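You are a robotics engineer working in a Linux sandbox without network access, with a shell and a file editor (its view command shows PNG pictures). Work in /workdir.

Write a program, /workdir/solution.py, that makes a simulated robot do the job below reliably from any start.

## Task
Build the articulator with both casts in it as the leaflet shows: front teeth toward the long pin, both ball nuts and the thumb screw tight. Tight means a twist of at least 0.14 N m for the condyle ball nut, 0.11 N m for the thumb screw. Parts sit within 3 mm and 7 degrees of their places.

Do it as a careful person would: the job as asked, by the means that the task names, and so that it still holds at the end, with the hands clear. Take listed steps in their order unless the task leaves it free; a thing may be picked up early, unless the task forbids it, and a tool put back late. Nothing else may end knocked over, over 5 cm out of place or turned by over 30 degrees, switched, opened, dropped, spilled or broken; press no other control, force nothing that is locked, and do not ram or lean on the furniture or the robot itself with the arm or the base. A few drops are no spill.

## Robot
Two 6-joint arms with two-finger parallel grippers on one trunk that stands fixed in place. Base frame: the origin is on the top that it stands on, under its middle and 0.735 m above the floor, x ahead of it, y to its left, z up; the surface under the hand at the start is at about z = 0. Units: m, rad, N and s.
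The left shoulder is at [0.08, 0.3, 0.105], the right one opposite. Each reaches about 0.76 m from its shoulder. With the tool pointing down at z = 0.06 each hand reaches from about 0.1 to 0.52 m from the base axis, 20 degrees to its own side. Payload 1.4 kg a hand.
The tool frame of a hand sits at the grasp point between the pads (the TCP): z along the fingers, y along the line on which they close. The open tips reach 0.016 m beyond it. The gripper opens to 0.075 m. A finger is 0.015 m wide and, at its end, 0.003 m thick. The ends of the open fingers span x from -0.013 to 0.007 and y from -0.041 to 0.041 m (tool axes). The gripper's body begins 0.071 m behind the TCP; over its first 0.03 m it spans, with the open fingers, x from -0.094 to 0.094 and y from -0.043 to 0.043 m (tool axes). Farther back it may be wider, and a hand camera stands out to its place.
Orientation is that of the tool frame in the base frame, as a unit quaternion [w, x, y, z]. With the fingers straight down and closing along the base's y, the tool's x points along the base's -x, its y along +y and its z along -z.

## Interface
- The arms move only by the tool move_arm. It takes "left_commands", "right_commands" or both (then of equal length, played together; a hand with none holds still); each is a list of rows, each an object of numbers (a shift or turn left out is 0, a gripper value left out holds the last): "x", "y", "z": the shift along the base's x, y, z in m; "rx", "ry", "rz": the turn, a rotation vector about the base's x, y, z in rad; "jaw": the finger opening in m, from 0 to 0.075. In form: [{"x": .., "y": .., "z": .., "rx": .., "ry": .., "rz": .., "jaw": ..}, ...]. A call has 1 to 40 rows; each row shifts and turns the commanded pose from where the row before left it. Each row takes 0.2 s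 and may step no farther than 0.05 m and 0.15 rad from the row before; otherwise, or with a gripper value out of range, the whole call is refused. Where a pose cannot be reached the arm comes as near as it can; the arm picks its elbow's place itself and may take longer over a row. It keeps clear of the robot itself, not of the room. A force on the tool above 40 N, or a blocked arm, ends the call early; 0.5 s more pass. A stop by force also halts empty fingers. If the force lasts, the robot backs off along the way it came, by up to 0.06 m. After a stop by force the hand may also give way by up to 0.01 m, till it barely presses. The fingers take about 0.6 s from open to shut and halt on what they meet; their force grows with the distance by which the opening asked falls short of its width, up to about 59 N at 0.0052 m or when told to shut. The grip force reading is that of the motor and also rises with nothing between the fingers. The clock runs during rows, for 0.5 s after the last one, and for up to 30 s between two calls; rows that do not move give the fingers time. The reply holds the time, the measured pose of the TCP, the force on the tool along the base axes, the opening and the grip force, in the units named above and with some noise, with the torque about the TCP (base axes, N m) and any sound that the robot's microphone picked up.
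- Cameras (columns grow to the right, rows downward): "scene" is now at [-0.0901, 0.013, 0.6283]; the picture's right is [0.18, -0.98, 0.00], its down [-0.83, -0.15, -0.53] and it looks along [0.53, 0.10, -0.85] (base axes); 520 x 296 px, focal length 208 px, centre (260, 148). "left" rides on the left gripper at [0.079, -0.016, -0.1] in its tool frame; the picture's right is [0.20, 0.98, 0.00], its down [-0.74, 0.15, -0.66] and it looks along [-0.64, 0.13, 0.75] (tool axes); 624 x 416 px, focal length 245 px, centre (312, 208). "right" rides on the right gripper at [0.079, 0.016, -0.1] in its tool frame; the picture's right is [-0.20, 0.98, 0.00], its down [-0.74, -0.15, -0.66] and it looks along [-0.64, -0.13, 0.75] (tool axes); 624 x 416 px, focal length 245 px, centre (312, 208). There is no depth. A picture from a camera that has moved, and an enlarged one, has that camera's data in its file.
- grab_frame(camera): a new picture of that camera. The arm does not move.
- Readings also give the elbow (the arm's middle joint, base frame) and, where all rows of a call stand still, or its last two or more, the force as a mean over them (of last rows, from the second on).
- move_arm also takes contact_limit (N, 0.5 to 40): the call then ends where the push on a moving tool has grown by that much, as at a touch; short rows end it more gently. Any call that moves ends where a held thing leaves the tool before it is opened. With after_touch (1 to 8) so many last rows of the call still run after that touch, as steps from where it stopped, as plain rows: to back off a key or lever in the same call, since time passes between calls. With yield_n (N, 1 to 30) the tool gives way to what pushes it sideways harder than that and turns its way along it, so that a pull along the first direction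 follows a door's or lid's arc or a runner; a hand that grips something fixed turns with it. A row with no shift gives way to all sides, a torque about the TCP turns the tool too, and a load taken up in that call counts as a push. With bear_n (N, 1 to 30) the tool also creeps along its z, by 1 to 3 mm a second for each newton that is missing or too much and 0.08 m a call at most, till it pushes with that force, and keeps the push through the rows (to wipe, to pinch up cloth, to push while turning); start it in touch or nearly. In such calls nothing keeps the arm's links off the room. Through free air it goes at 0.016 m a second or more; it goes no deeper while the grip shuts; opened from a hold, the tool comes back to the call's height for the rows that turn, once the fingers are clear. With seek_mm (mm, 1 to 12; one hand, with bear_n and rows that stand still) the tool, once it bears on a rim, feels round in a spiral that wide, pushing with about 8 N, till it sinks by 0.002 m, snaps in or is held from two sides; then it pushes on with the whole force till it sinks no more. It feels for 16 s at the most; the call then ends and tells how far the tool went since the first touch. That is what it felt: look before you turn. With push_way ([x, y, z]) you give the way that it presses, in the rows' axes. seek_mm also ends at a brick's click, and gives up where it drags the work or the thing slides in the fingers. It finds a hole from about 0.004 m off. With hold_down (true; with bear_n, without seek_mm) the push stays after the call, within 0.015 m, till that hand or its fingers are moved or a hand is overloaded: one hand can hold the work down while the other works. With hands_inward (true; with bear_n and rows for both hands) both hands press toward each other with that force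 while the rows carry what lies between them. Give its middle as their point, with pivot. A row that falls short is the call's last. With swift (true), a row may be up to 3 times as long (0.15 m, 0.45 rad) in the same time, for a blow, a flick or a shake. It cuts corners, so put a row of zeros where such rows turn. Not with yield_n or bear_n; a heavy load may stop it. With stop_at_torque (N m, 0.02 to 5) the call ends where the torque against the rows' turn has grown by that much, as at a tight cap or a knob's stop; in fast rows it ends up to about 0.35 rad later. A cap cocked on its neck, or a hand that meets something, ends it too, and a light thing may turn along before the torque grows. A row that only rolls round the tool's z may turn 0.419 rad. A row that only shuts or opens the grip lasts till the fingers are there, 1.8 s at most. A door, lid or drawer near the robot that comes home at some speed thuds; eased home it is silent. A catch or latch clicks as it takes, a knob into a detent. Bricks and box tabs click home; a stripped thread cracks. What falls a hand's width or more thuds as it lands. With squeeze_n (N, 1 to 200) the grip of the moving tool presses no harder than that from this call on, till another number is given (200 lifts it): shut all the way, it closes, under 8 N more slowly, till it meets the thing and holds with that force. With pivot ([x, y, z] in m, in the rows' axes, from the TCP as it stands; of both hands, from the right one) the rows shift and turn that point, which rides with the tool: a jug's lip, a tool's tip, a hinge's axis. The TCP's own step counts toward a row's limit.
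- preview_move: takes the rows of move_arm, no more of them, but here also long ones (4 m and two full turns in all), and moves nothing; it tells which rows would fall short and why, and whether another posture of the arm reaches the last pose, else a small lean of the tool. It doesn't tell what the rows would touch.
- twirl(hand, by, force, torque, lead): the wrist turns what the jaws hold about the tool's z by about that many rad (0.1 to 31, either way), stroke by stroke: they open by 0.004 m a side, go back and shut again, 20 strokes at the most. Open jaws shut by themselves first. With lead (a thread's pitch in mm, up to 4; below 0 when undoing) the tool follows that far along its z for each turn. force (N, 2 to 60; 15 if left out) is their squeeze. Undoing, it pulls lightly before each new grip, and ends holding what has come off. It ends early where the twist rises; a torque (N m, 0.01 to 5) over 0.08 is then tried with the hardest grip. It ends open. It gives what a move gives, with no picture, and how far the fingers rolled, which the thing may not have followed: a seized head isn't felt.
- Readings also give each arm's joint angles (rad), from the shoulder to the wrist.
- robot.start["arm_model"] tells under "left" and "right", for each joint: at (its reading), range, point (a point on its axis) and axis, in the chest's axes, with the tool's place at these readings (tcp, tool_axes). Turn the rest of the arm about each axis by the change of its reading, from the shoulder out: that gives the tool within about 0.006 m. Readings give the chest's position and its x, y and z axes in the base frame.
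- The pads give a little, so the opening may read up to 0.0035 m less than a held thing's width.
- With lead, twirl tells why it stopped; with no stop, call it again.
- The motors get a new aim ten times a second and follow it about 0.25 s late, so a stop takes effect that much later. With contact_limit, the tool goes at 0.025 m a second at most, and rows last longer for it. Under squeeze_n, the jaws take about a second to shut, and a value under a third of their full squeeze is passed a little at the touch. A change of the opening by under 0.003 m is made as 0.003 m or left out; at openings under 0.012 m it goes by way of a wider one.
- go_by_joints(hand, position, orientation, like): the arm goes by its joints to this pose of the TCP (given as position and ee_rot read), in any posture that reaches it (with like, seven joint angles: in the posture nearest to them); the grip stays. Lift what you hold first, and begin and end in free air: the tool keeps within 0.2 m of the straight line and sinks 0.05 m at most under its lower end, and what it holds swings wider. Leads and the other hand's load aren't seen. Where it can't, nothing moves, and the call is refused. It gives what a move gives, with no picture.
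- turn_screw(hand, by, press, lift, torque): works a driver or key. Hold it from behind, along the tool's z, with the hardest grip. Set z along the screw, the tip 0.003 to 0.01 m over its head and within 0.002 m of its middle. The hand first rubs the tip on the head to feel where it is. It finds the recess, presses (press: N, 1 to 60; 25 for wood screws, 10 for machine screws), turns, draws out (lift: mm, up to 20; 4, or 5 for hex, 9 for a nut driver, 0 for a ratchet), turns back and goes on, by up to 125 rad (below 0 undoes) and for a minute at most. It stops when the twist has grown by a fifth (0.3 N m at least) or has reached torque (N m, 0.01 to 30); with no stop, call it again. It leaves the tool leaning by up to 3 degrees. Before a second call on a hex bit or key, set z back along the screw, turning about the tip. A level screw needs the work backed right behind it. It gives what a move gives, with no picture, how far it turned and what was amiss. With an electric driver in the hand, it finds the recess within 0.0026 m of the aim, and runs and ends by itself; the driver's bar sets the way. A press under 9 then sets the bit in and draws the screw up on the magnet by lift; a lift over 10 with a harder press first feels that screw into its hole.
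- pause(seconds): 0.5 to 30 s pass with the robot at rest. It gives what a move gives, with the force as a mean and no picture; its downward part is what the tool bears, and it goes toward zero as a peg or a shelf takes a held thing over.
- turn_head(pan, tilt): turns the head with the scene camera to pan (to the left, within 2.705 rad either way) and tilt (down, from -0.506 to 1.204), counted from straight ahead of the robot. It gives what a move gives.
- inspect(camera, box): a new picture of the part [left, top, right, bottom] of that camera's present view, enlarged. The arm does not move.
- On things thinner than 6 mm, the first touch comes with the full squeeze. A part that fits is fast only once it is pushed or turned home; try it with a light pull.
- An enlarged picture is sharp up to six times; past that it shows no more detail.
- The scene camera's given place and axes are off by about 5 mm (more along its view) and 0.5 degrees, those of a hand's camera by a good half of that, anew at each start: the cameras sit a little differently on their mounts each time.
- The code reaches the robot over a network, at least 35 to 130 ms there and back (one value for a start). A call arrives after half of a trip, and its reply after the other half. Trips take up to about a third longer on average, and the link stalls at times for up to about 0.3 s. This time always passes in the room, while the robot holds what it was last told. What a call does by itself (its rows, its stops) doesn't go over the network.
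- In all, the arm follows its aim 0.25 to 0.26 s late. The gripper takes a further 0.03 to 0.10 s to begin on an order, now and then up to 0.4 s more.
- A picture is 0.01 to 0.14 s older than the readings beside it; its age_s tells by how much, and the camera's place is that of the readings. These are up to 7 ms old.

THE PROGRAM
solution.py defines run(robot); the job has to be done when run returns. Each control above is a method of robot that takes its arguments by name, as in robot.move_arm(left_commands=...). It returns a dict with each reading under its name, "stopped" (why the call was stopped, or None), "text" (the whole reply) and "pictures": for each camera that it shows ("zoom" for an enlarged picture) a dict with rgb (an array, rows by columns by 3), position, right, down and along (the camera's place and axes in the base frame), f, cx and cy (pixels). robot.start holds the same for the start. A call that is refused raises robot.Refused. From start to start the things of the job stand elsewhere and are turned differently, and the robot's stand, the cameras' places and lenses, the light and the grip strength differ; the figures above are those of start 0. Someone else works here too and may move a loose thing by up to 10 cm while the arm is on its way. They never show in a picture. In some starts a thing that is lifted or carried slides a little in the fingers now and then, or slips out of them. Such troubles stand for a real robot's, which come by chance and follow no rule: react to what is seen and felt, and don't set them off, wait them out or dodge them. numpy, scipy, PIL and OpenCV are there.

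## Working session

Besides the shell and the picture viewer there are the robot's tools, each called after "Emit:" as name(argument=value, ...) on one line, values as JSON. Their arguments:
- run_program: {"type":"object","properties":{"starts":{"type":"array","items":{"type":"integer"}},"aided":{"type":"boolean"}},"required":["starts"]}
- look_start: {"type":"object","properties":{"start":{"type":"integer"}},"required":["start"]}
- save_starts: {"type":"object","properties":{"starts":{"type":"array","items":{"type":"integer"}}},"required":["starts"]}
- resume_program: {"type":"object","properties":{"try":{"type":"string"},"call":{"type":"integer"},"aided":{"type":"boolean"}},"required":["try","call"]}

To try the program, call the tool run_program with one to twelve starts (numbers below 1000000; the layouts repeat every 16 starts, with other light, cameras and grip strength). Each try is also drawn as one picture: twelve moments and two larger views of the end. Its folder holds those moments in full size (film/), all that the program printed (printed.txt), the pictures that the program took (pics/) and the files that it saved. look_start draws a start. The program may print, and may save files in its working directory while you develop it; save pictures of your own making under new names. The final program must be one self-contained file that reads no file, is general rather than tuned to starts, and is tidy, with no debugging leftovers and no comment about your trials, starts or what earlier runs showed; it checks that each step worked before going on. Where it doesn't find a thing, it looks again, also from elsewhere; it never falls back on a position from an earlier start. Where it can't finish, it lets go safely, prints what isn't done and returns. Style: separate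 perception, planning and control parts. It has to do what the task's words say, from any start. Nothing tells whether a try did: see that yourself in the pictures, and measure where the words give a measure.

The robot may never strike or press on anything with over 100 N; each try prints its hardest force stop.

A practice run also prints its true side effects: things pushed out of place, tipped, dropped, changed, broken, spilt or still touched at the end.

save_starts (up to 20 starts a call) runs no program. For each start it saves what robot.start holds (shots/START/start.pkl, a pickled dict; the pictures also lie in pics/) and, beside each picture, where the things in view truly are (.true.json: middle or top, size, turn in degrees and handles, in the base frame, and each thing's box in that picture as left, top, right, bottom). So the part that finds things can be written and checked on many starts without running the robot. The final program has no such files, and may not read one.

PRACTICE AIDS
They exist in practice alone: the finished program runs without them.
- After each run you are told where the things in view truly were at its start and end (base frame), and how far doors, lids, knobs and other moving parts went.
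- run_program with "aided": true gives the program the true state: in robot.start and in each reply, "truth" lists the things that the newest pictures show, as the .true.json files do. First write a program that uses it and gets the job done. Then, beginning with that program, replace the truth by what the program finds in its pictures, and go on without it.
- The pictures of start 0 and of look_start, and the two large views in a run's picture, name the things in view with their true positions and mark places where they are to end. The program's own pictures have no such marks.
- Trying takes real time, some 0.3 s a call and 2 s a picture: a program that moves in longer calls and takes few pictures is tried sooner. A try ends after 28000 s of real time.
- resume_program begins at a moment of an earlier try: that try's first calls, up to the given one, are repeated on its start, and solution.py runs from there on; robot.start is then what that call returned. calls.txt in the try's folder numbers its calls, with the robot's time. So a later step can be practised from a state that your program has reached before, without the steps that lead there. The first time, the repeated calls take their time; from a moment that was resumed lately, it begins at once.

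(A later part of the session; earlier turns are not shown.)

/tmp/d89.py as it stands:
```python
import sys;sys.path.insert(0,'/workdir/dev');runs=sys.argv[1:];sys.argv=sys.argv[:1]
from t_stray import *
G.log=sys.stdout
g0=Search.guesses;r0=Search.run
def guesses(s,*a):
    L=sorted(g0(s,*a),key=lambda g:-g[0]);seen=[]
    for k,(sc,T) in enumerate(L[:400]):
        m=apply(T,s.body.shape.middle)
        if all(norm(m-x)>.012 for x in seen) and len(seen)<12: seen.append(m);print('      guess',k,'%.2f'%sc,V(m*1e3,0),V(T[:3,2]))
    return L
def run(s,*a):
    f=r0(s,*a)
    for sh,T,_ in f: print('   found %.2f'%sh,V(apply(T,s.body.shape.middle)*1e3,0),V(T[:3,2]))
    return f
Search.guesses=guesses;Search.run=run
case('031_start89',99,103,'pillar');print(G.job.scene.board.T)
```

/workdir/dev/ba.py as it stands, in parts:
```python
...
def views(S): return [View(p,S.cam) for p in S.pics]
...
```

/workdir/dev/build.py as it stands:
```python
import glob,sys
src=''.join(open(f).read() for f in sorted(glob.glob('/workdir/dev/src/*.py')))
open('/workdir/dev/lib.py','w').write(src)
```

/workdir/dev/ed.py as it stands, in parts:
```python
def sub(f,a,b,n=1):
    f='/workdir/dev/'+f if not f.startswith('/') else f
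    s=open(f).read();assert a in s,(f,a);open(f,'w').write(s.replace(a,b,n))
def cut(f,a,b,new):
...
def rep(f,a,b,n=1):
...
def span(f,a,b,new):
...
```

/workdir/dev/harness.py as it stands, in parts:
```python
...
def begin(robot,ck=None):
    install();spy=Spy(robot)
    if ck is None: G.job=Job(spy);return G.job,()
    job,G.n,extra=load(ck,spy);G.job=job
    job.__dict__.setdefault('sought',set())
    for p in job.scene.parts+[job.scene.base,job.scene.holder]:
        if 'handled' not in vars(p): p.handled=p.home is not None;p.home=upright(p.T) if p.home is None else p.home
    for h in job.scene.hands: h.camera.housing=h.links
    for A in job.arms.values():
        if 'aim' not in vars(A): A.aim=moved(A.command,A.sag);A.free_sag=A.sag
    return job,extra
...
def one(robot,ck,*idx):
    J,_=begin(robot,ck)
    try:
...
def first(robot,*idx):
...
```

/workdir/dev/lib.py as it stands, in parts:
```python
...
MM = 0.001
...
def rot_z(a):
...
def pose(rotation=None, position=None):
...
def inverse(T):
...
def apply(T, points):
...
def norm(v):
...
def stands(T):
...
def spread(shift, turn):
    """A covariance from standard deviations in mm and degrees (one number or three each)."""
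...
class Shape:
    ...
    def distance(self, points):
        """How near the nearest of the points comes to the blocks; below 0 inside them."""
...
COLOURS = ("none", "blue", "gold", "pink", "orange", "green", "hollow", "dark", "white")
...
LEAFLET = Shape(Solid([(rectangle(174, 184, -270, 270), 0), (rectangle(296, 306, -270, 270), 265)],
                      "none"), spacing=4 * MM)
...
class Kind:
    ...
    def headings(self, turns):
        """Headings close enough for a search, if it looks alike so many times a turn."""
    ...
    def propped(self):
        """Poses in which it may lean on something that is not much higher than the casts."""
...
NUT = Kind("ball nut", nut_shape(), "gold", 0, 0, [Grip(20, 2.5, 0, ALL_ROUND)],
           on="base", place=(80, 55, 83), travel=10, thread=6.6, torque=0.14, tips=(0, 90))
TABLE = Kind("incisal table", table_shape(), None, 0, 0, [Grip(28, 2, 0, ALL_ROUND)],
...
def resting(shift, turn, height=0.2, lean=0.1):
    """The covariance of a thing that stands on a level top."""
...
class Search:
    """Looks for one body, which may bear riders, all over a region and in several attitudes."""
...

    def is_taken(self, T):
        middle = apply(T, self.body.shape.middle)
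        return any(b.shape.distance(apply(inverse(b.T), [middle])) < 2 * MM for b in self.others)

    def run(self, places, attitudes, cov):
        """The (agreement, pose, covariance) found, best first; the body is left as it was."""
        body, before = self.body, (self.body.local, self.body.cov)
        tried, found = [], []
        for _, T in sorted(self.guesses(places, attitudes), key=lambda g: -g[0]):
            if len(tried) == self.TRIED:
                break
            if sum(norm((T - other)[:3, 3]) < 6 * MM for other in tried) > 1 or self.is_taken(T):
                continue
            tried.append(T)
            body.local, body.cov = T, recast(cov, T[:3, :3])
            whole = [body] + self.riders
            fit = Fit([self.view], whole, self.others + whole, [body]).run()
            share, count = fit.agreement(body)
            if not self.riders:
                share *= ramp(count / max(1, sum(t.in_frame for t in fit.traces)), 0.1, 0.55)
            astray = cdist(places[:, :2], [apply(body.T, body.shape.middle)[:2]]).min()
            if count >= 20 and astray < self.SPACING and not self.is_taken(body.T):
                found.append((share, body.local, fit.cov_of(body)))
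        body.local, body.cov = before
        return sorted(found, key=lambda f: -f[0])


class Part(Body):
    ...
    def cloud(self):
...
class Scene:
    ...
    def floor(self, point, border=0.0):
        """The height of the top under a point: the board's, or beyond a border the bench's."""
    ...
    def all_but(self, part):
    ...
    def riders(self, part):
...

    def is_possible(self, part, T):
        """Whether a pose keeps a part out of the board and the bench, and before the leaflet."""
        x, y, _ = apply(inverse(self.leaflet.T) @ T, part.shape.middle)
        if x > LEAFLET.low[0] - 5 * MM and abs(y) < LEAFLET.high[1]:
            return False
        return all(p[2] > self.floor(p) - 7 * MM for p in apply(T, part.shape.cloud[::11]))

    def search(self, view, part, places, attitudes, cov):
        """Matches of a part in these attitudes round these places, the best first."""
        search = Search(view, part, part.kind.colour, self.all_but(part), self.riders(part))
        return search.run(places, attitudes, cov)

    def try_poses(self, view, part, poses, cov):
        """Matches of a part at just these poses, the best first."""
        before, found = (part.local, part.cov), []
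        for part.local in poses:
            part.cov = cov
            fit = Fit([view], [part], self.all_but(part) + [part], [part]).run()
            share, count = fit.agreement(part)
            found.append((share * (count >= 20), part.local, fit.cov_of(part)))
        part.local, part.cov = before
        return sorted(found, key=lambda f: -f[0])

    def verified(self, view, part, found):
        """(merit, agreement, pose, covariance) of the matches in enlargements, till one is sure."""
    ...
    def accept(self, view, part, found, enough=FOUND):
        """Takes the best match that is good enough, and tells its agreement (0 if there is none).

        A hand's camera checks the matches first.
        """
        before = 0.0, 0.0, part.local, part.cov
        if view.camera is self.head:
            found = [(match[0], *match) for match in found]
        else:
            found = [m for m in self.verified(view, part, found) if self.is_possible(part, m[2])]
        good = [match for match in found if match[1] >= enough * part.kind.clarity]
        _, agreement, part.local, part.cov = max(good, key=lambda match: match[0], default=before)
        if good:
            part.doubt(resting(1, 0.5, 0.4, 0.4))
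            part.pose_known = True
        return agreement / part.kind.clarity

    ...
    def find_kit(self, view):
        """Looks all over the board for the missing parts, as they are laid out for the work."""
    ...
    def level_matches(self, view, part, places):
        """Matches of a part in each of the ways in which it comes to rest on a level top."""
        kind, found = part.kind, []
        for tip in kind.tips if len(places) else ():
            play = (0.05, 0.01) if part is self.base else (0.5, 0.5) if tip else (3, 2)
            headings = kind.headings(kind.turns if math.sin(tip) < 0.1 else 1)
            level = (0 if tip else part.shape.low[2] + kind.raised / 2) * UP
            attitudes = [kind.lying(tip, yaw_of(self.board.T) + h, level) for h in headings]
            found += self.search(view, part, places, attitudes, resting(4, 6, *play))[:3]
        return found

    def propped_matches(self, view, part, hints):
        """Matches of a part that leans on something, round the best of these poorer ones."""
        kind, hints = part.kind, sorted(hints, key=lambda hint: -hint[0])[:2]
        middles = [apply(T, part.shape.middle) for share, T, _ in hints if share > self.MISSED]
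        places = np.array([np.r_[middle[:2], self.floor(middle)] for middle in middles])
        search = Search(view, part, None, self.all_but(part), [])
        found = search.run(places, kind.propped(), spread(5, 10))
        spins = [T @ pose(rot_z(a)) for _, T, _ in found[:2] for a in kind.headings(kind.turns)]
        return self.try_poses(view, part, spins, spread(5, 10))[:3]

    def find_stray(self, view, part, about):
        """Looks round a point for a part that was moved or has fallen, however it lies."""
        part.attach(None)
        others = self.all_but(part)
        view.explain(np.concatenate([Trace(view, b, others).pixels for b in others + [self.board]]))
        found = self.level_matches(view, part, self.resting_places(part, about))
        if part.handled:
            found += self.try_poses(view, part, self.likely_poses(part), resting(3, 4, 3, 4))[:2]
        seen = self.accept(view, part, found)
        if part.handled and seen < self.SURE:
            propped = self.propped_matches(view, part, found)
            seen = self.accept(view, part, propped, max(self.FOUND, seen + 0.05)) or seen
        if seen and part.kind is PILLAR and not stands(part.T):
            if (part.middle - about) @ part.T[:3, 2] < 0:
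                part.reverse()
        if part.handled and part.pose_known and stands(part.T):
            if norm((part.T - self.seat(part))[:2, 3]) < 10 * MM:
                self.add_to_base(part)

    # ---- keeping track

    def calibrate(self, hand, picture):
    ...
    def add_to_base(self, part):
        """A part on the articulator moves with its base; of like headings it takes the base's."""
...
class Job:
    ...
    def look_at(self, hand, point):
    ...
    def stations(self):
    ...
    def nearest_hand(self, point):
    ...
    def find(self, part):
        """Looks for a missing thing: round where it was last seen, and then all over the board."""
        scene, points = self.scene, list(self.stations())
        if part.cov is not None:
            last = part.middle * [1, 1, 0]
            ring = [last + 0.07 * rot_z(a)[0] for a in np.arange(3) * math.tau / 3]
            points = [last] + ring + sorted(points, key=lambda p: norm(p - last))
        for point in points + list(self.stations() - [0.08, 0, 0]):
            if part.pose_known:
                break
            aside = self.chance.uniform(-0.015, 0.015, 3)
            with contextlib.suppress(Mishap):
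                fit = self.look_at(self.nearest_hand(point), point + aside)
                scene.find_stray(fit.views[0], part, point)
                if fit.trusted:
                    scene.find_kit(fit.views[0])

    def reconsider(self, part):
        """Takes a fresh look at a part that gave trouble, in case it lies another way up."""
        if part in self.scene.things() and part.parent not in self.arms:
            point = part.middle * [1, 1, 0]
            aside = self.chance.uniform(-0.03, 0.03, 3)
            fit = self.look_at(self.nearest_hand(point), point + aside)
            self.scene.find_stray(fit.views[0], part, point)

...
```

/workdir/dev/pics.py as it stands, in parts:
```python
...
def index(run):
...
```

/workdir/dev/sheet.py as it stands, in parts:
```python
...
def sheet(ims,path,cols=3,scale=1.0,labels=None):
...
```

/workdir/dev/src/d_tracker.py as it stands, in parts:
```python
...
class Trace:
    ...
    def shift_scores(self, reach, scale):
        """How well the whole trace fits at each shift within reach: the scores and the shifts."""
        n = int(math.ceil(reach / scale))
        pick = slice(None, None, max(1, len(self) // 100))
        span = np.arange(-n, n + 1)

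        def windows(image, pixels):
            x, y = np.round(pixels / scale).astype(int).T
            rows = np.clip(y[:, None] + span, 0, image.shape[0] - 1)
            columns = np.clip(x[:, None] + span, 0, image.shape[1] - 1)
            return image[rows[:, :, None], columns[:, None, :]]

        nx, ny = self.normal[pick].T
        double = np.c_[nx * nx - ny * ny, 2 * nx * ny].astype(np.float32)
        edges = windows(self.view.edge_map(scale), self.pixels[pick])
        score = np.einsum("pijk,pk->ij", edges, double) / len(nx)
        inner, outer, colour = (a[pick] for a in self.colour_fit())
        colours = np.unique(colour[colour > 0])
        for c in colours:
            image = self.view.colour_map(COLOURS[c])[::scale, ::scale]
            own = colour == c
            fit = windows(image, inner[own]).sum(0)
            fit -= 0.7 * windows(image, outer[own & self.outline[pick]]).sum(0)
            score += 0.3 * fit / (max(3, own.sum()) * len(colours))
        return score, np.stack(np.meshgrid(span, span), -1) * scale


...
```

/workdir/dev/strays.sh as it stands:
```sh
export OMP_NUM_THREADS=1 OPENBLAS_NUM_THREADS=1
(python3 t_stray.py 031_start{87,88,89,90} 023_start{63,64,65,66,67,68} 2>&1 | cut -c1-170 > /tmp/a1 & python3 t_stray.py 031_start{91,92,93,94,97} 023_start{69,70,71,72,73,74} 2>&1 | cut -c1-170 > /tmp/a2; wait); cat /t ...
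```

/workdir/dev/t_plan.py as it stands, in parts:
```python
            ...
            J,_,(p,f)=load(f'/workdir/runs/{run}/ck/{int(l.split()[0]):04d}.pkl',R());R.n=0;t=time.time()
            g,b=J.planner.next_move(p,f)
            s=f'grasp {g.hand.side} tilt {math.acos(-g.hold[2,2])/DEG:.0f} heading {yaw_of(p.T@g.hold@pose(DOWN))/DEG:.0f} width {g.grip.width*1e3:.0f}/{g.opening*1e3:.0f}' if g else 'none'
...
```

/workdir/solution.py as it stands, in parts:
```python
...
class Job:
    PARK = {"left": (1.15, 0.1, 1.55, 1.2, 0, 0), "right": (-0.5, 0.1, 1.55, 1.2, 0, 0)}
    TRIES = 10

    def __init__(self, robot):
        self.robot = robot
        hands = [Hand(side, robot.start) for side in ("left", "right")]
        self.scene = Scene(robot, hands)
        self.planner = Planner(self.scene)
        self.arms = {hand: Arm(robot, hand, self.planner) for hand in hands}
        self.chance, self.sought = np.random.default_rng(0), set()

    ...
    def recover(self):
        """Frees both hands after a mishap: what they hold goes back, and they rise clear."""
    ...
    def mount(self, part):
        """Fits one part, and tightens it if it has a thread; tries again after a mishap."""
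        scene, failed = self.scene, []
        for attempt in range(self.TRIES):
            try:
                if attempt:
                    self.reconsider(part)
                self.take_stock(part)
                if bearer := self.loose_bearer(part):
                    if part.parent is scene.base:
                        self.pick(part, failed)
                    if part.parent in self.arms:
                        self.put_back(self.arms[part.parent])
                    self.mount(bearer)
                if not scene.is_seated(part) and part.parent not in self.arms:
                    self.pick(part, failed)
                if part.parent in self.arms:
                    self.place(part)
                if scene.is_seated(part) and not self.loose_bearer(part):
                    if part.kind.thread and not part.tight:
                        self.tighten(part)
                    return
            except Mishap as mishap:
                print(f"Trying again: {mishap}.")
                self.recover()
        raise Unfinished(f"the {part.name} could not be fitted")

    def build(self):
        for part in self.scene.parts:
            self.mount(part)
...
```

View /tmp/o.jpg

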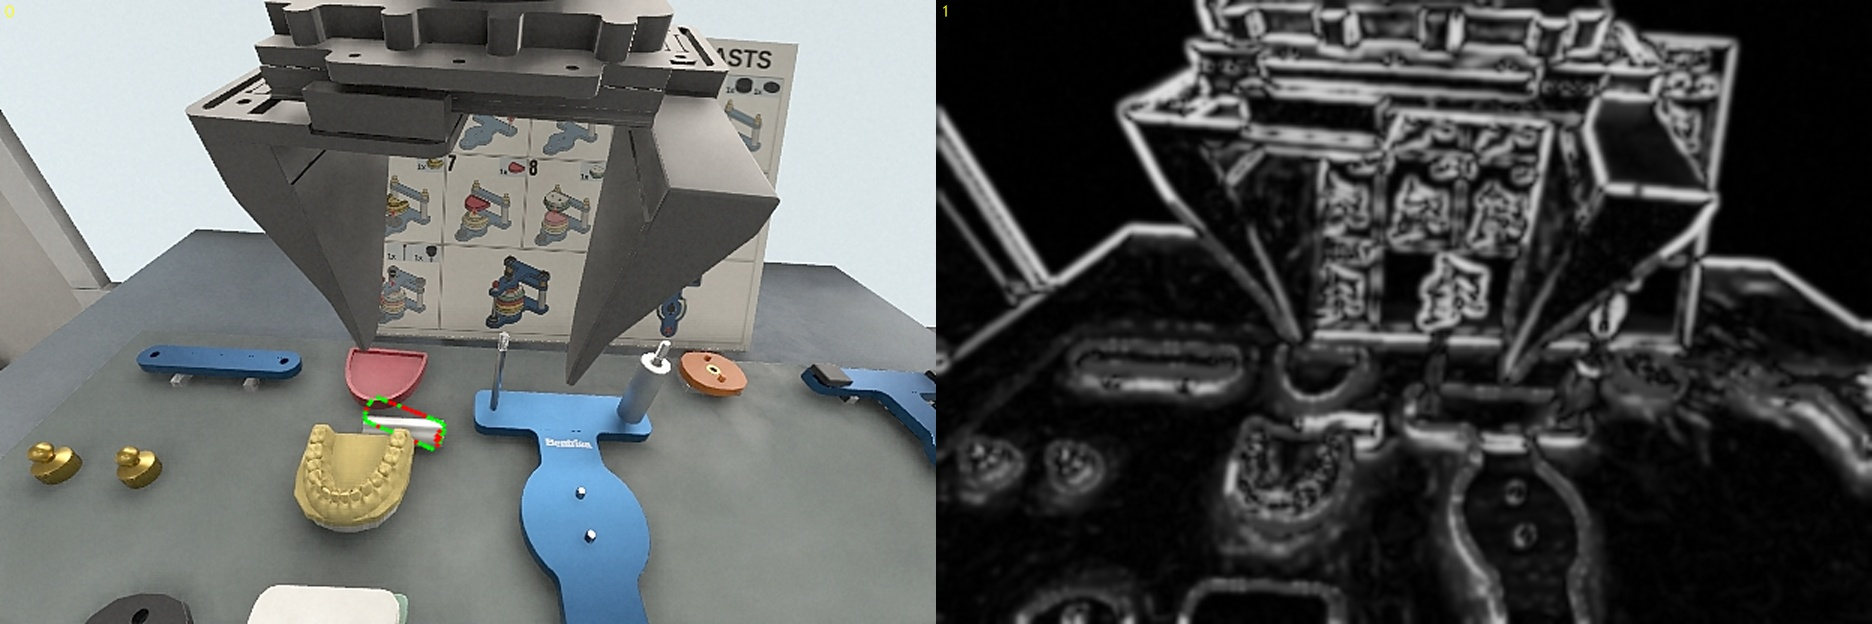

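```bash
cd /workdir/dev; export OMP_NUM_THREADS=1 OPENBLAS_NUM_THREADS=1; python3 - <<'E'
from ed import *
rep('d_tracker','''        colours = np.unique(colour[colour > 0])
''','''        colours = set(colour) - {0, 0 if stands(self.body.T) else COLOURS.index("hollow")}
''')
span('g_scene','    def is_possible','    def try_poses','''    def is_possible(self, part, T):
        """Whether a pose keeps a part out of other things and the tops, and before the leaflet."""
        middle = apply(T, part.shape.middle)
        if any(b.shape.distance(apply(inverse(b.T), [middle])) < 2 * MM
               for b in self.all_but(part)):
            return False
        x, y, _ = apply(inverse(self.leaflet.T), middle)
        behind = x > LEAFLET.low[0] - 5 * MM and abs(y) < LEAFLET.high[1]
        sunk = any(p[2] < self.floor(p) - 7 * MM for p in apply(T, part.shape.cloud[::23]))
        return not (part.handled and (behind or sunk))

    def search(self, view, part, places, attitudes, cov, by_colour=True):
        """Matches of a part in these attitudes round these places, the best first."""
        search = Search(view, part, by_colour and part.kind.colour, self.all_but(part),
                        self.riders(part))
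        return search.run(places, attitudes, cov, lambda T: self.is_possible(part, T))

''')
rep('g_scene','''        search = Search(view, part, None, self.all_but(part), [])
        found = search.run(places, kind.propped(), spread(5, 10))
''','''        found = self.search(view, part, places, kind.propped(), spread(5, 10), by_colour=False)
''')
rep('g_scene','''[m for m in self.verified(view, part, found) if self.is_possible(part, m[2])]''','self.verified(view, part, found)')
span('f_search','    def is_taken','    def run(','')
rep('f_search','attitudes, cov):','attitudes, cov, possible):')
rep('f_search','> 1 or self.is_taken(T):','> 1 or not possible(T):')
rep('f_search','and not self.is_taken(body.T):','and possible(body.T):')
E
python3 build.py; python3 /tmp/d89.py 2>&1 | sed -n '16,40p';  bash strays.sh > /tmp/new; diff <(sed 's/ [0-9]*s / /; s/low.*//' /tmp/old) <(sed 's/ [0-9]*s / /; s/low.*//' /tmp/new)
```

```text
   found 0.39 [442 93 36] [.0 -.0 1.0]
   found 0.39 [451 158 38] [.0 -.0 1.0]
   found 0.37 [452 159 37] [.0 -.0 1.0]
   found 0.20 [438 177 35] [.0 .0 1.0]
      guess 0 0.37 [536 180 18] [-.1 -1.0 .0]
      guess 1 0.37 [546 179 10] [-.1 -1.0 .0]
      guess 2 0.36 [409 187 18] [-.1 -1.0 .0]
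      guess 10 0.33 [432 189 18] [-.1 1.0 .0]
      guess 35 0.29 [511 47 18] [-.1 -1.0 .0]
      guess 39 0.28 [515 187 10] [-.1 -1.0 .0]
      guess 40 0.28 [481 53 18] [-.1 -1.0 .0]
      guess 41 0.28 [521 44 10] [-.1 -1.0 .0]
      guess 53 0.27 [547 194 10] [-.1 -1.0 .0]
      guess 59 0.27 [502 187 18] [.3 1.0 .0]
      guess 78 0.26 [492 127 18] [-.1 -1.0 .0]
      guess 81 0.26 [528 61 18] [-.5 -.9 .0]
   found 1.00 [410 187 17] [-.2 -1.0 -.0]
   found 0.97 [410 187 18] [.2 1.0 -.0]
   found 0.97 [410 186 18] [-.2 -1.0 -.0]
   found 0.97 [410 186 17] [.2 1.0 -.0]
   found 0.61 [430 186 18] [-.0 1.0 -.0]
   found 0.61 [431 186 18] [-.0 1.0 .0]
103 0s (blown up)
103 0s   verified [.92 0.98] [416 216 17] [-.2 -1.0 -.0]
103 0s   search pillar [.53 .41 .39 1.00 0.97 0.97 .73 .70] True [411 187 16][-.2 -1.0 -.0]
7c7
< 031_start89 103 pillar from [421 130 167] [510 47 4] [-.3 -.9 .1] 
---
> 031_start89 103 pillar from [421 130 167] [411 187 16] [.2 1.0 .0] 
14c14
< 023_start68 118 pillar from [169 524 192] 
---
> 023_start68 118 pillar from [169 524 192] [117 425 24] [.1 -.9 .4] 
17,18c17,18
< 031_start92 433 ball nut from [409 207 178] [384 248 17] [.3 -.9 -.3] 
< 031_start93 644 incisal table from [296 49 90] [296 49 12] [.0 .0 1.0] 
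---
> 031_start92 433 ball nut from [409 207 178] [383 253 20] [-.6 -.3 .8] 
> 031_start93 644 incisal table from [296 49 90] [296 49 13] [.0 .0 1.0] 
29c29
< 023_start70 1066 thumb screw from [337 -134 130] [220 -190 9] [.6 -.7 .4] 
---
> 023_start70 1066 thumb screw from [337 -134 130] [220 -190 9] [.5 -.7 .4] 
```

```bash
cd /workdir/dev; export OMP_NUM_THREADS=1 OPENBLAS_NUM_THREADS=1; sed -i "s/^case('031_start89'.*/case(runs[0],int(runs[1]),int(runs[2]),runs[3])/" /tmp/d89.py; python3 /tmp/d89.py 031_start92 428 433 "ball nut" | grep -v guess; grep -m1 "slipped" ../runs/023_start68/log.txt; python3 /tmp/d89.py 023_start68 $(grep -m1 "slipped" ../runs/023_start68/log.txt | cut -d' ' -f1) 118 pillar | grep -v guess; python3 -c "
import cv2;from sheet import sheet;from pics import pic
sheet([cv2.imread(f'/tmp/st_{n}.jpg')[...,::-1] for n in ('031_start92_433','023_start68_118')]+[pic('031_start92',433)['rgb'][::-1,::-1],pic('023_start68',118)['rgb'][::-1,::-1]],'/tmp/o.jpg',2)"
```

```text
433 0s   look l 1 0.93 [-.3 -.7 -.3]   base [1.9 -1.7 .2]
   found 0.81 [384 254 21] [-.1 -.1 1.0]
   found 0.77 [384 249 18] [.7 .7 -.0]
   found 0.72 [386 246 18] [.2 -1.0 -.0]
   found 0.70 [385 245 18] [.1 -1.0 -.0]
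   found 0.62 [384 248 18] [-.1 -1.0 .0]
433 0s   verified [.67 .70] [387 256 5] [-.1 -.1 1.0]
433 0s   verified [.60 .63] [375 241 18] [.6 .8 -.0]
433 0s   verified [.59 .61] [383 262 18] [.1 -1.0 -.0]
433 0s   search ball nut [.81 .77 .72 .70 .22 .00] False 
   found 0.94 [382 253 21] [-.6 -.2 .7]
   found 0.92 [388 254 14] [.6 .0 -.8]
   found 0.87 [390 249 12] [.4 -.9 -.3]
   found 0.64 [381 250 21] [-.6 .0 -.8]
   found 0.62 [380 250 21] [-.6 -.0 -.8]
433 0s   verified [.74 .79] [391 256 9] [-.6 -.3 .8]
433 0s   search ball nut [.86 .00] True [383 253 20][-.6 -.3 .8]
031_start92 433 ball nut from [409 207 178] 2s [383 253 20] [-.6 -.3 .8] low -5.5 ag 0.80 [['lower cast'], []]
114 130s !! Trying again: the pillar slipped out of the fingers.
118 0s   look l 1 0.89 [-1.1 .4 .7]   base [.4 -1.1 .2]
   found 0.64 [227 683 27] [.0 .0 1.0]
   found 0.54 [231 457 36] [.0 .0 1.0]
   found 0.43 [175 399 36] [-.0 .0 1.0]
   found 0.37 [91 497 29] [.0 -.1 1.0]
   found 0.32 [164 408 38] [.0 -.0 1.0]
   found 0.32 [91 492 36] [.0 -.1 1.0]
   found 0.94 [119 423 18] [-.2 1.0 -.0]
   found 0.93 [115 440 18] [.2 -1.0 -.0]
   found 0.89 [108 473 19] [-.2 1.0 .0]
   found 0.85 [213 524 18] [-.9 .3 -.0]
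   found 0.84 [107 476 18] [.2 -1.0 .0]
   found 0.83 [213 524 18] [.9 -.3 -.0]
118 0s (blown up)
118 0s   verified [.71 .78] [125 395 18] [-.2 1.0 -.0]
118 0s (blown up)
118 0s   verified [.71 .77] [109 469 18] [.2 -1.0 -.0]
118 0s (blown up)
118 0s   verified [.67 .73] [114 444 18] [-.2 1.0 .0]
118 0s   search pillar [.64 .54 .43 .94 .93 .89 .43 .00] True [115 441 18][.2 -1.0 -.0]
   found 0.96 [116 428 26] [-.3 .9 .3]
   found 0.94 [117 425 26] [-.1 .9 -.4]
   found 0.93 [115 424 37] [-.0 .8 -.6]
   found 0.93 [118 424 23] [.1 -.9 .3]
   found 0.91 [118 419 31] [.3 -.6 -.8]
118 0s (blown up)
118 0s   verified [.73 .80] [126 397 12] [-.2 1.0 .1]
118 0s (blown up)
118 0s   verified [.79 .85] [120 398 36] [-.1 .9 -.4]
118 0s   search pillar [.94 .92] True [117 425 24][-.1 .9 -.4]
118 0s (blown up)
023_start68 118 pillar from [169 524 192] 3s [117 425 24] [.1 -.9 .4] low -4.3 ag 0.86 [[], []]
```

View /tmp/o.jpg

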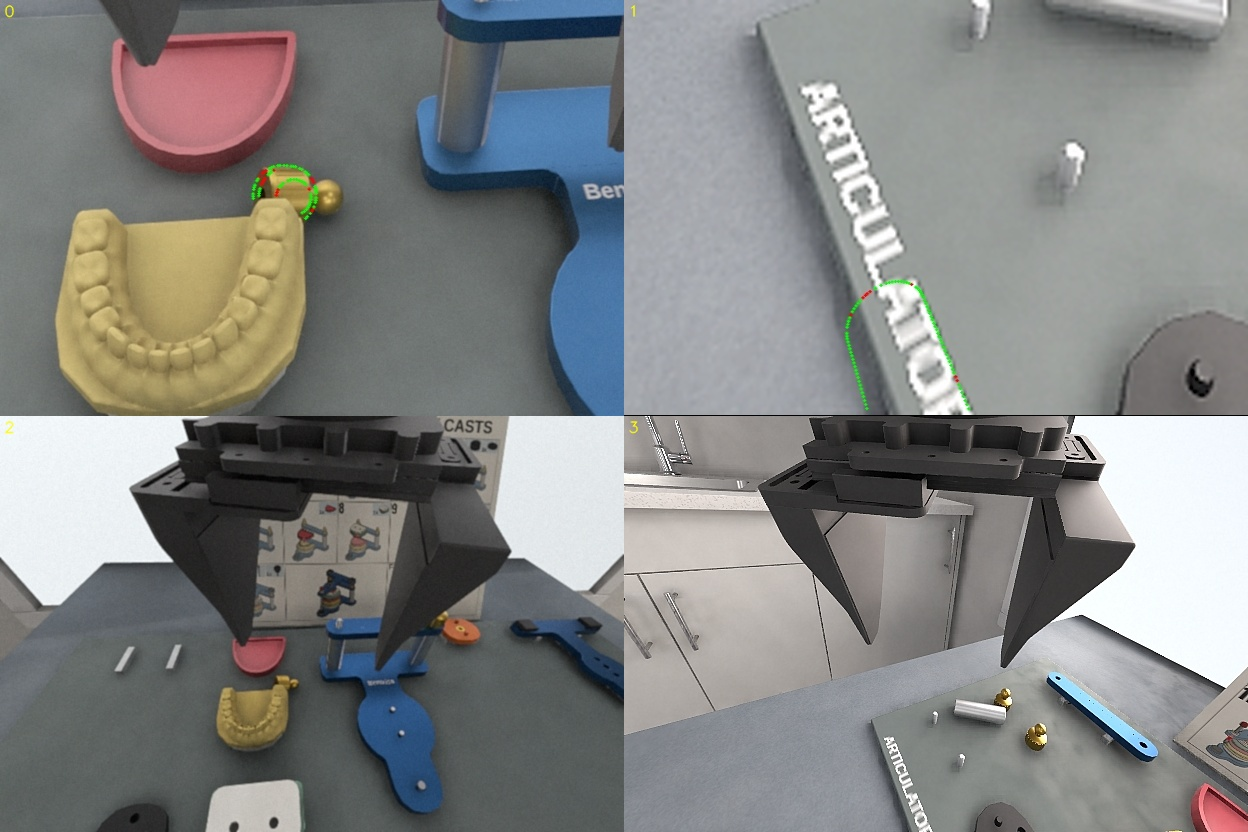

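```bash
cd /workdir/dev; export OMP_NUM_THREADS=1 OPENBLAS_NUM_THREADS=1; python3 - <<'E'
from ed import *
rep('c_parts','''thread=6.6, torque=0.14, tips=(0, 90))''','''thread=6.6, torque=0.14, tips=(0, 90, 110))''')
rep('g_scene','resting(4, 6, *play))[:3]','resting(4, 6, *play))')
rep('g_scene','''        spins = [T @ pose(rot_z(a)) for _, T, _ in found[:2] for a in kind.headings(kind.turns)]
        return self.try_poses(view, part, spins, spread(5, 10))[:3]
''','''        spins = [T @ pose(rot_z(a)) for _, T, _ in found[:2] for a in kind.headings(kind.turns)]
        return self.try_poses(view, part, spins, spread(5, 10))[:3] if kind.turns else found
''')
rep('g_scene','''    def find_stray(self, view, part, about):
        """Looks round a point for a part that was moved or has fallen, however it lies."""
''','''    def find_stray(self, view, part, about, seen=0.0):
        """Looks round a point for a part that was moved or has fallen, however it lies.

        A match has to agree better than the one `seen` before; the best agreement is returned.
        """
''')
rep('g_scene','''        seen = self.accept(view, part, found)
''','''        seen = self.accept(view, part, found, max(self.FOUND, seen)) or seen
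''')
rep('g_scene','''                self.add_to_base(part)

''','''                self.add_to_base(part)
        return seen

''')
span('j_job','        scene, points = self.scene, list(self.stations())','    def reconsider','''        scene, points, seen = self.scene, list(self.stations()), 0.0
        if part.cov is not None:
            last = part.middle * [1, 1, 0]
            ring = [last + 0.07 * rot_z(a)[0] for a in np.arange(3) * math.tau / 3]
            points = [last] + ring + sorted(points, key=lambda p: norm(p - last))
        for looks, point in enumerate(points + list(self.stations() - [0.08, 0, 0]), 1):
            aside = self.chance.uniform(-0.015, 0.015, 3)
            with contextlib.suppress(Mishap):
                fit = self.look_at(self.nearest_hand(point), point + aside)
                seen = scene.find_stray(fit.views[0], part, point, seen * part.pose_known)
                if fit.trusted:
                    scene.find_kit(fit.views[0])
            if part.pose_known and (seen >= scene.SURE or looks >= 4):
                break

''')
E
python3 build.py; bash strays.sh > /tmp/new; diff <(sed 's/ [0-9]*s / /; s/low.*//' /tmp/old) <(sed 's/ [0-9]*s / /; s/low.*//' /tmp/new); grep -E "start(89|92|68)" /tmp/new; sed -i 's/g,b=J.planner.next_move(p,f)/_,g,b=J.planner.next_move(p,f) or (0,0,0)/' t_plan.py; (python3 t_plan.py 031_start79 031_start87 & python3 t_plan.py 031_start95 031_start96; wait)
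```

```text
7c7
< 031_start89 103 pillar from [421 130 167] [510 47 4] [-.3 -.9 .1] 
---
> 031_start89 103 pillar from [421 130 167] [411 187 16] [.2 1.0 .0] 
13,14c13,14
< 023_start67 859 incisal pin from [290 -191 150] [242 -197 30] [-.8 -.1 -.5] 
< 023_start68 118 pillar from [169 524 192] 
---
> 023_start67 859 incisal pin from [290 -191 150] [241 -197 32] [-.9 -.2 -.4] 
> 023_start68 118 pillar from [169 524 192] [214 526 17] [.9 -.4 .0] 
18c18
< 031_start93 644 incisal table from [296 49 90] [296 49 12] [.0 .0 1.0] 
---
> 031_start93 644 incisal table from [296 49 90] [296 49 13] [.0 .0 1.0] 
29c29
< 023_start70 1066 thumb screw from [337 -134 130] [220 -190 9] [.6 -.7 .4] 
---
> 023_start70 1066 thumb screw from [337 -134 130] [220 -190 9] [.5 -.7 .4] 
031_start89 103 pillar from [421 130 167] 2s [411 187 16] [.2 1.0 .0] low -2.3 ag 0.99 [['lower cast'], ['lower cast']]
023_start68 118 pillar from [169 524 192] 2s [214 526 17] [.9 -.4 .0] low -1.6 ag 0.99 [[], []]
023_start68 776 lower plate from [200 366 128] 6s [199 365 31] [-.1 .7 .7] low -0.7 ag 0.93 [[], []]
031_start92 433 ball nut from [409 207 178] 2s [384 248 17] [.3 -.9 -.3] low -0.0 ag 0.96 [['lower cast'], ['lower cast']]
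031_start95 pillar grasp left tilt 25 heading 8 width 20/34 None WAS l=14 [1.4 -2.0 .8 -.3 .1 -.2] F [-1 -1 0] T -0.05 w 75.0 0   4 1s
031_start95 pillar grasp left tilt 20 heading 25 width 20/34 None WAS m l=31 [1.8 .1 .6 .4 -.2 .0] F [1 2 1] T 0.01 w 28.8 0   4 1s
031_start95 cross bar grasp left tilt 25 heading 79 width 24/38 None WAS m l=29 [3.3 -.1 2.2 .3 .0 -.1] F [1 1 0] T -0.02 w 29.4 0   4 0s
031_start95 ball nut grasp left tilt 20 heading 18 width 20/34 None WAS m l=31 [1.6 -1.1 2.4 .3 .4 -.6] F [1 1 0] T -0.02 w 34.2 0   6 1s
031_start95 ball nut grasp left tilt 15 heading 5 width 20/34 None WAS m l=32 [.3 -.1 -2.3 .0 .4 .0] F [2 2 1] T 0.0 w 31.2 0   8 1s
031_start95 incisal table grasp right tilt 0 heading 31 width 28/42 None WAS  m l=28 [1.7 .1 .7 -.1 .4 -.1] F [1 2 1] T 0.02 w 30.6 0   4 2s
031_start95 lower plate grasp left tilt 0 heading 78 width 46/60 None WAS  m r=33 [1.4 1.2 .3 -.0 .1 .4] F [1 0 -0] T 0.02 w 38.1 0   4 0s
031_start95 lower cast grasp left tilt 20 heading -102 width 59/73 None WAS  m l=32 [2.3 -1.9 -.6 .2 .4 -.5] F [1 1 0] T -0.06 w 55.2 0   12 0s
031_start95 wax bite grasp left tilt 20 heading -102 width 60/74 None WAS  m l=31 [2.6 -3.9 2.4 .5 .5 -.5] F [0 -1 -1] T -0.04 w 68.4 0   8 0s
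031_start95 upper cast grasp left tilt 5 heading -102 width 60/74 None WAS  m l=30 [1.5 -1.9 -1.1 -.1 .1 -.4] F [-1 -1 -2] T 0.0 w 69.3 0   4 0s
031_start95 upper plate grasp right tilt 20 heading 79 width 46/60 None WAS  m l=27 [.7 -.5 3.2 -.0 .5 -.3] F [2 1 1] T -0.03 w 68.7 0   8 0s
031_start95 upper arm grasp right tilt 30 heading -12 width 28/42 None WAS  m r=29 [.3 3.1 4.3 -.2 -.4 .6] F [0 0 1] T 0.01 w 55.2 0   8 0s
031_start95 incisal pin grasp left tilt 50 heading -72 width 15/29 None WAS   m r=29 [1.1 -.5 2.8 -.3 -.4 -.3] F [1 -0 2] T -0.01 w 38.4 0   6 1s
031_start95 thumb screw grasp left tilt 30 heading -87 width 25/39 None WAS   m l=29 [-.0 -1.1 3.8 .3 -.1 .3] F [2 1 1] T -0.01 w 23.1 0   6 1s
031_start95 same 0
031_start96 pillar grasp left tilt 25 heading 27 width 20/34 None WAS l=13 [-.3 -.7 -.5 -.1 .2 -.3] F [-1 -2 -1] T 0.02 w 75.1 0   4 1s
031_start96 pillar grasp left tilt 20 heading 23 width 20/34 None WAS  l=32 [2.0 .7 2.7 .1 -.2 -.0] F [2 3 2] T 0.03 w 28.1 0   4 1s
031_start96 cross bar grasp left tilt 30 heading 85 width 24/38 None WAS m l=28 [1.3 .2 1.1 .5 .1 -.1] F [1 2 1] T 0.04 w 28.9 0   4 0s
031_start96 ball nut grasp left tilt 20 heading 7 width 20/34 None WAS m l=30 [.7 -.2 4.5 .5 .1 -.6] F [2 3 2] T -0.05 w 33.5 0   4 1s
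031_start96 ball nut grasp left tilt 15 heading 12 width 20/34 None WAS m l=31 [1.0 -3.0 -3.1 -.0 .3 -.1] F [1 1 0] T 0.05 w 31.3 0   10 1s
031_start96 incisal table grasp right tilt 5 heading 39 width 28/42 None WAS  m l=27 [-1.5 .7 -.2 -.5 .1 .1] F [1 1 0] T 0.03 w 31.3 0   4 2s
031_start96 lower plate grasp left tilt 0 heading 85 width 46/60 None WAS  m r=31 [.5 1.8 1.4 -.3 .1 .5] F [2 -0 1] T 0.0 w 38.1 0   4 0s
031_start96 lower cast grasp left tilt 20 heading -95 width 59/73 None WAS  m l=31 [.1 -.5 -.3 .2 .7 -.2] F [2 3 2] T -0.02 w 55.4 0   8 0s
031_start96 wax bite grasp left tilt 20 heading -95 width 60/74 None WAS  m l=30 [3.8 -2.1 1.7 .6 .5 -.6] F [1 2 1] T -0.01 w 69.7 0   8 0s
031_start96 upper cast grasp left tilt 10 heading -95 width 60/74 None WAS  m l=29 [2.1 -1.3 -2.3 .1 .2 -.5] F [2 3 2] T -0.04 w 67.8 0   4 0s
031_start96 upper plate grasp right tilt 20 heading 85 width 46/60 None WAS  m l=28 [.9 -.8 3.2 .2 .6 -.2] F [1 1 1] T -0.04 w 69.7 0   4 0s
031_start96 upper arm grasp left tilt 45 heading -35 width 52/66 None WAS  m r=25 [.9 1.2 .9 -.0 -.1 .7] F [4 -1 2] T 0.0 w 55.9 0   4 0s
031_start96 incisal pin grasp right tilt 35 heading -6 width 15/29 None WAS  m l=27 [3.8 .3 4.8 1.1 -.7 .1] F [-1 -2 -2] T 0.04 w 60.8 0   6 1s
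031_start96 thumb screw grasp right tilt 30 heading -5 width 25/39 None WAS   m r=26 [2.2 1.6 1.9 -.1 -.6 .8] F [2 -1 1] T -0.02 w 24.0 0   8 1s
031_start96 same 0
031_start79 pillar grasp left tilt 25 heading 18 width 20/34 None WAS l=15 [1.4 -1.0 -.4 -.1 -.1 .1] F [-2 -4 -4] T -0.03 w 75.0 0   4 1s
031_start79 pillar grasp left tilt 20 heading 14 width 20/34 None WAS m l=31 [2.4 -2.1 1.1 .1 .1 -.4] F [0 0 -1] T -0.02 w 29.2 0   4 1s
031_start79 cross bar grasp left tilt 25 heading 78 width 24/38 None WAS m l=29 [1.6 -.6 1.3 .2 -.0 .0] F [0 -1 -1] T 0.04 w 27.9 0   4 0s
031_start79 ball nut grasp left tilt 20 heading 4 width 20/34 None WAS m l=31 [3.5 .5 3.9 .3 .3 -.6] F [1 1 0] T -0.01 w 33.4 0   4 1s
031_start79 ball nut grasp left tilt 15 heading 18 width 20/34 None WAS m l=32 [1.3 .3 -1.4 -.3 .5 -.2] F [1 1 0] T 0.03 w 31.3 0   6 1s
031_start79 incisal table grasp right tilt 0 heading 30 width 28/42 None WAS  m l=29 [1.8 -2.0 2.1 -.3 .1 -.3] F [2 2 1] T 0.04 w 30.7 0   4 2s
031_start79 lower plate grasp left tilt 0 heading 78 width 46/60 None WAS  m r=31 [.6 .6 -1.0 -.0 .3 .6] F [4 -1 3] T 0.04 w 38.0 0   4 0s
031_start79 lower cast grasp left tilt 20 heading -102 width 59/73 None WAS  m l=32 [1.7 .0 .8 -.2 .4 -.1] F [1 1 1] T -0.04 w 56.5 0   12 0s
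031_start79 wax bite grasp left tilt 20 heading -102 width 60/74 None WAS  m l=31 [4.1 -1.6 4.3 .6 .5 -.7] F [1 2 2] T -0.03 w 69.5 0   8 0s
031_start79 upper cast grasp left tilt 5 heading -102 width 60/74 None WAS  m l=30 [1.2 -1.3 .8 .1 .2 -.4] F [1 1 1] T -0.05 w 68.9 0   4 0s
031_start79 upper plate grasp right tilt 20 heading 78 width 46/60 None WAS  m l=29 [2.4 -.1 3.6 .2 .6 -.2] F [2 2 1] T 0.01 w 68.7 0   8 0s
031_start79 upper arm grasp right tilt 25 heading -12 width 28/42 None WAS  m r=29 [.2 .3 1.1 -.1 .3 .3] F [2 -1 1] T 0.0 w 56.1 0   12 0s
031_start79 incisal pin grasp left tilt 50 heading -72 width 15/29 None WAS  m r=28 [1.9 -1.6 -1.4 -.5 .1 -.1] F [2 0 1] T -0.02 w 38.2 0   6 1s
031_start79 thumb screw grasp left tilt 30 heading -72 width 25/39 None WAS   m l=29 [2.4 -.7 3.9 .4 -.0 .0] F [1 1 1] T 0.01 w 23.1 0   4 1s
031_start79 same 0
031_start87 pillar grasp left tilt 30 heading 3 width 20/34 None WAS l=15 [1.3 -1.3 .5 -.4 .2 -.1] F [-0 -1 -2] T 0.05 w 75.0 0   4 1s
031_start87 pillar grasp left tilt 30 heading -37 width 20/34 None WAS l=22 [-.1 .3 .7 -.1 .2 -.0] F [0 -0 -0] T 0.01 w 74.7 0   4 1s
031_start87 pillar grasp left tilt 25 heading 17 width 20/34 None WAS m l=34 [2.2 -2.0 3.1 .5 -.1 .2] F [1 0 -0] T -0.02 w 28.9 0   4 1s
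031_start87 cross bar grasp left tilt 35 heading 80 width 24/38 None WAS m l=30 [.5 -.1 .1 -.0 -.1 -.5] F [1 2 1] T -0.04 w 29.1 0   4 0s
031_start87 ball nut grasp left tilt 25 heading 5 width 20/34 None WAS m l=32 [4.9 -1.5 1.4 .4 .3 -.9] F [1 2 1] T -0.03 w 33.1 0   4 1s
031_start87 ball nut grasp left tilt 15 heading 5 width 20/34 None WAS m l=33 [2.2 -.9 -.2 -.1 .1 .0] F [2 3 2] T 0.06 w 31.4 0   6 1s
031_start87 incisal table grasp right tilt 0 heading 22 width 28/42 None WAS  m l=29 [.4 1.1 -.7 -.5 .2 .2] F [1 2 1] T 0.01 w 31.2 0   4 2s
031_start87 lower plate grasp left tilt 0 heading 80 width 46/60 None WAS  m r=29 [.6 .8 .9 .1 .1 .5] F [2 -1 2] T -0.05 w 37.6 0   4 0s
031_start87 lower cast grasp left tilt 20 heading -99 width 59/73 None WAS  m l=34 [2.0 .4 -1.1 .0 .4 -.2] F [1 2 2] T -0.02 w 55.3 0   20 0s
031_start87 lower cast grasp left tilt 0 heading -100 width 59/73 None WAS  m l=22 [-.3 -1.1 .2 -.0 .3 -.1] F [0 0 1] T 0.03 w 74.7 0   4 0s
031_start87 lower cast grasp left tilt 30 heading -93 width 59/73 None WAS  m l=22 [-2.4 -.8 -1.5 -.2 .3 -.1] F [-0 -2 -2] T -0.03 w 74.7 0   4 0s
031_start87 wax bite grasp left tilt 20 heading -100 width 60/74 None WAS  m l=32 [2.2 -.7 4.8 .9 .4 -.6] F [1 1 1] T -0.02 w 68.6 0   8 0s
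031_start87 wax bite grasp right tilt 10 heading 93 width 60/74 None WAS  m l=25 [-4.2 1.1 .6 -.1 -.1 .1] F [1 1 1] T 0.02 w 74.7 0   4 0s
031_start87 upper cast grasp left tilt 10 heading -100 width 60/74 None WAS  m r=27 [.2 1.1 1.6 -.1 .4 .4] F [3 -1 2] T 0.02 w 68.0 0   8 0s
031_start87 upper plate grasp right tilt 20 heading -10 width 54/68 None WAS   m l=30 [3.1 -3.2 5.2 .3 .5 -.5] F [1 3 2] T -0.05 w 68.6 0   8 0s
031_start87 upper arm grasp right tilt 25 heading -10 width 28/42 None WAS   m r=25 [.7 .1 .4 .0 .1 -.0] F [3 -1 2] T -0.03 w 64.0 0   8 0s
031_start87 incisal pin grasp right tilt 30 heading -40 width 15/29 None WAS   m r=27 [-.3 .1 -.3 -.1 -.0 -.1] F [2 -1 2] T -0.05 w 38.4 0   4 1s
031_start87 thumb screw grasp right tilt 20 heading -40 width 25/39 None WAS   m r=24 [3.3 1.0 .1 -.4 -.4 .4] F [2 -1 1] T -0.06 w 23.6 0   12 1s
031_start87 same 0
```

```bash
cd /workdir/dev; python3 - <<'E'
from ed import *
rep('j_job','    TRIES = 10\n','    TRIES, MISHAPS = 12, 24\n')
rep('j_job','self.chance, self.sought = np.random.default_rng(0), set()','self.chance, self.sought, self.mishaps = np.random.default_rng(0), set(), 0')
rep('j_job','''                self.recover()
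''','''                self.recover()
                self.mishaps += 1
                if self.mishaps >= self.MISHAPS:
                    break
''')
sub('harness.py',"job.__dict__.setdefault('sought',set())","job.__dict__.setdefault('sought',set());job.__dict__.setdefault('mishaps',0)")
open('harness.py','a').write('''
def by_start(robot,table):
    s=int(os.getcwd().split('start')[-1].split('_')[0]);run,n,*idx=table[s]
    one(robot,f'/workdir/runs/{run}_start{s}/ck/{n:04d}.pkl',*idx)
''')
E
python3 build.py; for r in 89 91 92 93 97; do grep "checkpoint recover" ../runs/031_start$r/log.txt | head -2 | tr '\n' ' '; echo; done; cat sol.sh; ./sol.sh "by_start(robot,{89:('031',99,1),91:('031',165,2),92:('031',428,4),93:('031',848,8,9),97:('031',787,8)})"; cat ../solution.py; sed -n 99p ../runs/031_start89/calls.txt | cut -c1-100
```

```text
99 126s == checkpoint recover  881 139s == checkpoint recover  
165 194s == checkpoint recover  241 205s == checkpoint recover  
428 597s == checkpoint recover  855 608s == checkpoint recover  
639 931s == checkpoint recover  848 1176s == checkpoint recover  
787 1216s == checkpoint recover  873 1228s == checkpoint recover  
#!/bin/bash
printf "import sys; sys.path.insert(0,'/workdir/dev')\nfrom harness import *\ndef run(robot): $1\n" > /workdir/solution.py
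import sys; sys.path.insert(0,'/workdir/dev')
from harness import *
def run(robot): by_start(robot,{89:('031',99,1),91:('031',165,2),92:('031',428,4),93:('031',848,8,9),97:('031',787,8)})
99 126.4 s move_arm
```

Emit:
resume_program(try="031_start89", call=99)

```text
start 89: the program ran to its end; ended at 522 s after 498 calls; force stops 0; side effects: none; picture: runs/032_start89/film.png
truly, at the start (base frame, m): pillar middle [0.323, 0.446, 0.038], turned -100.0 degrees; pillar middle [0.313, 0.392, 0.038], turned -100.0 degrees; cross bar middle [0.492, 0.339, 0.021], turned -100.0 degrees; incisal table middle [0.203, -0.162, 0.014], turned -100.0 degrees; lower mounting plate middle [0.301, 0.323, 0.015], turned -100.0 degrees; lower cast middle [0.371, 0.219, 0.025], turned -100.0 degrees; wax bite middle [0.46, 0.203, 0.014], turned -100.0 degrees; upper cast middle [0.276, 0.226, 0.029], turned -100.0 degrees; upper mounting plate middle [0.431, -0.097, 0.021], turned -100.0 degrees; upper arm middle [0.329, -0.241, 0.025], turned -100.0 degrees; incisal pin middle [0.184, -0.272, 0.064], turned -100.0 degrees; condyle ball nut middle [0.409, 0.415, 0.023], turned -100.0 degrees; condyle ball nut middle [0.399, 0.361, 0.023], turned -100.0 degrees; thumb screw middle [0.193, -0.221, 0.038], turned -100.0 degrees; articulator base middle [0.338, 0.072, 0.055], turned -100.0 degrees; articulator work board middle [0.342, 0.072, 0.019], turned -100.0 degrees
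truly, at the end (base frame, m): pillar middle [0.397, 0.006, 0.052], turned -173.0 degrees; pillar middle [0.416, 0.114, 0.052], turned 133.0 degrees; cross bar middle [0.492, 0.339, 0.021], turned -100.0 degrees; incisal table middle [0.203, -0.162, 0.014], turned -100.0 degrees; lower mounting plate middle [0.301, 0.323, 0.015], turned -100.0 degrees; lower cast middle [0.22, -0.015, 0.025], turned -100.0 degrees; wax bite middle [0.465, 0.203, 0.014], turned -102.0 degrees; upper cast middle [0.276, 0.226, 0.029], turned -100.0 degrees; upper mounting plate middle [0.431, -0.097, 0.021], turned -100.0 degrees; upper arm middle [0.329, -0.241, 0.025], turned -100.0 degrees; incisal pin middle [0.184, -0.272, 0.064], turned -100.0 degrees; thumb screw middle [0.193, -0.221, 0.038], turned -100.0 degrees; articulator base middle [0.338, 0.072, 0.055], turned -100.0 degrees; articulator work board middle [0.342, 0.072, 0.019], turned -100.0 degrees; leaflet middle [0.599, 0.012, 0.133], turned -100.0 degrees
105 Trying again: no hand can bring the pillar to its place.
597 mounted 1
```

Emit:
resume_program(try="031_start91", call=165)

```text
start 91: the program ran to its end; ended at 315 s after 276 calls; force stops 0; side effects: none; picture: runs/033_start91/film.png
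truly, at the start (base frame, m): pillar middle [0.209, 0.507, 0.038], turned -83.0 degrees; pillar middle [0.216, 0.452, 0.038], turned -83.0 degrees; cross bar middle [0.402, 0.454, 0.021], turned -83.0 degrees; incisal table middle [0.273, -0.11, 0.014], turned -83.0 degrees; lower mounting plate middle [0.224, 0.383, 0.015], turned -83.0 degrees; lower cast middle [0.322, 0.304, 0.025], turned -83.0 degrees; wax bite middle [0.412, 0.315, 0.014], turned -83.0 degrees; upper cast middle [0.229, 0.283, 0.029], turned -83.0 degrees; upper mounting plate middle [0.472, 0.02, 0.021], turned -83.0 degrees; upper arm middle [0.417, -0.148, 0.025], turned -83.0 degrees; incisal pin middle [0.287, -0.22, 0.064], turned -83.0 degrees; condyle ball nut middle [0.3, 0.503, 0.023], turned -83.0 degrees; condyle ball nut middle [0.307, 0.448, 0.023], turned -83.0 degrees; thumb screw middle [0.28, -0.169, 0.038], turned -83.0 degrees
truly, at the end (base frame, m): pillar middle [0.396, 0.217, 0.052], turned -152.0 degrees; pillar middle [0.408, 0.108, 0.052], turned -150.0 degrees; cross bar middle [0.402, 0.162, 0.086], turned 97.0 degrees; incisal table middle [0.273, -0.11, 0.014], turned -83.0 degrees; lower cast middle [0.322, 0.304, 0.025], turned -83.0 degrees; wax bite middle [0.412, 0.315, 0.014], turned -83.0 degrees; upper cast middle [0.229, 0.283, 0.029], turned -83.0 degrees; upper mounting plate middle [0.472, 0.02, 0.021], turned -83.0 degrees; upper arm middle [0.417, -0.148, 0.025], turned -83.0 degrees; incisal pin middle [0.287, -0.22, 0.064], turned -83.0 degrees; thumb screw middle [0.28, -0.169, 0.038], turned -83.0 degrees; articulator base middle [0.333, 0.154, 0.055], turned -83.0 degrees; articulator work board middle [0.337, 0.155, 0.019], turned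 -83.0 degrees; leaflet middle [0.601, 0.177, 0.133], turned -81.0 degrees
441 mounted 2
```

```bash
ls /workdir/runs | tail -3
```

```text
031_start97
032_start89
033_start91
```

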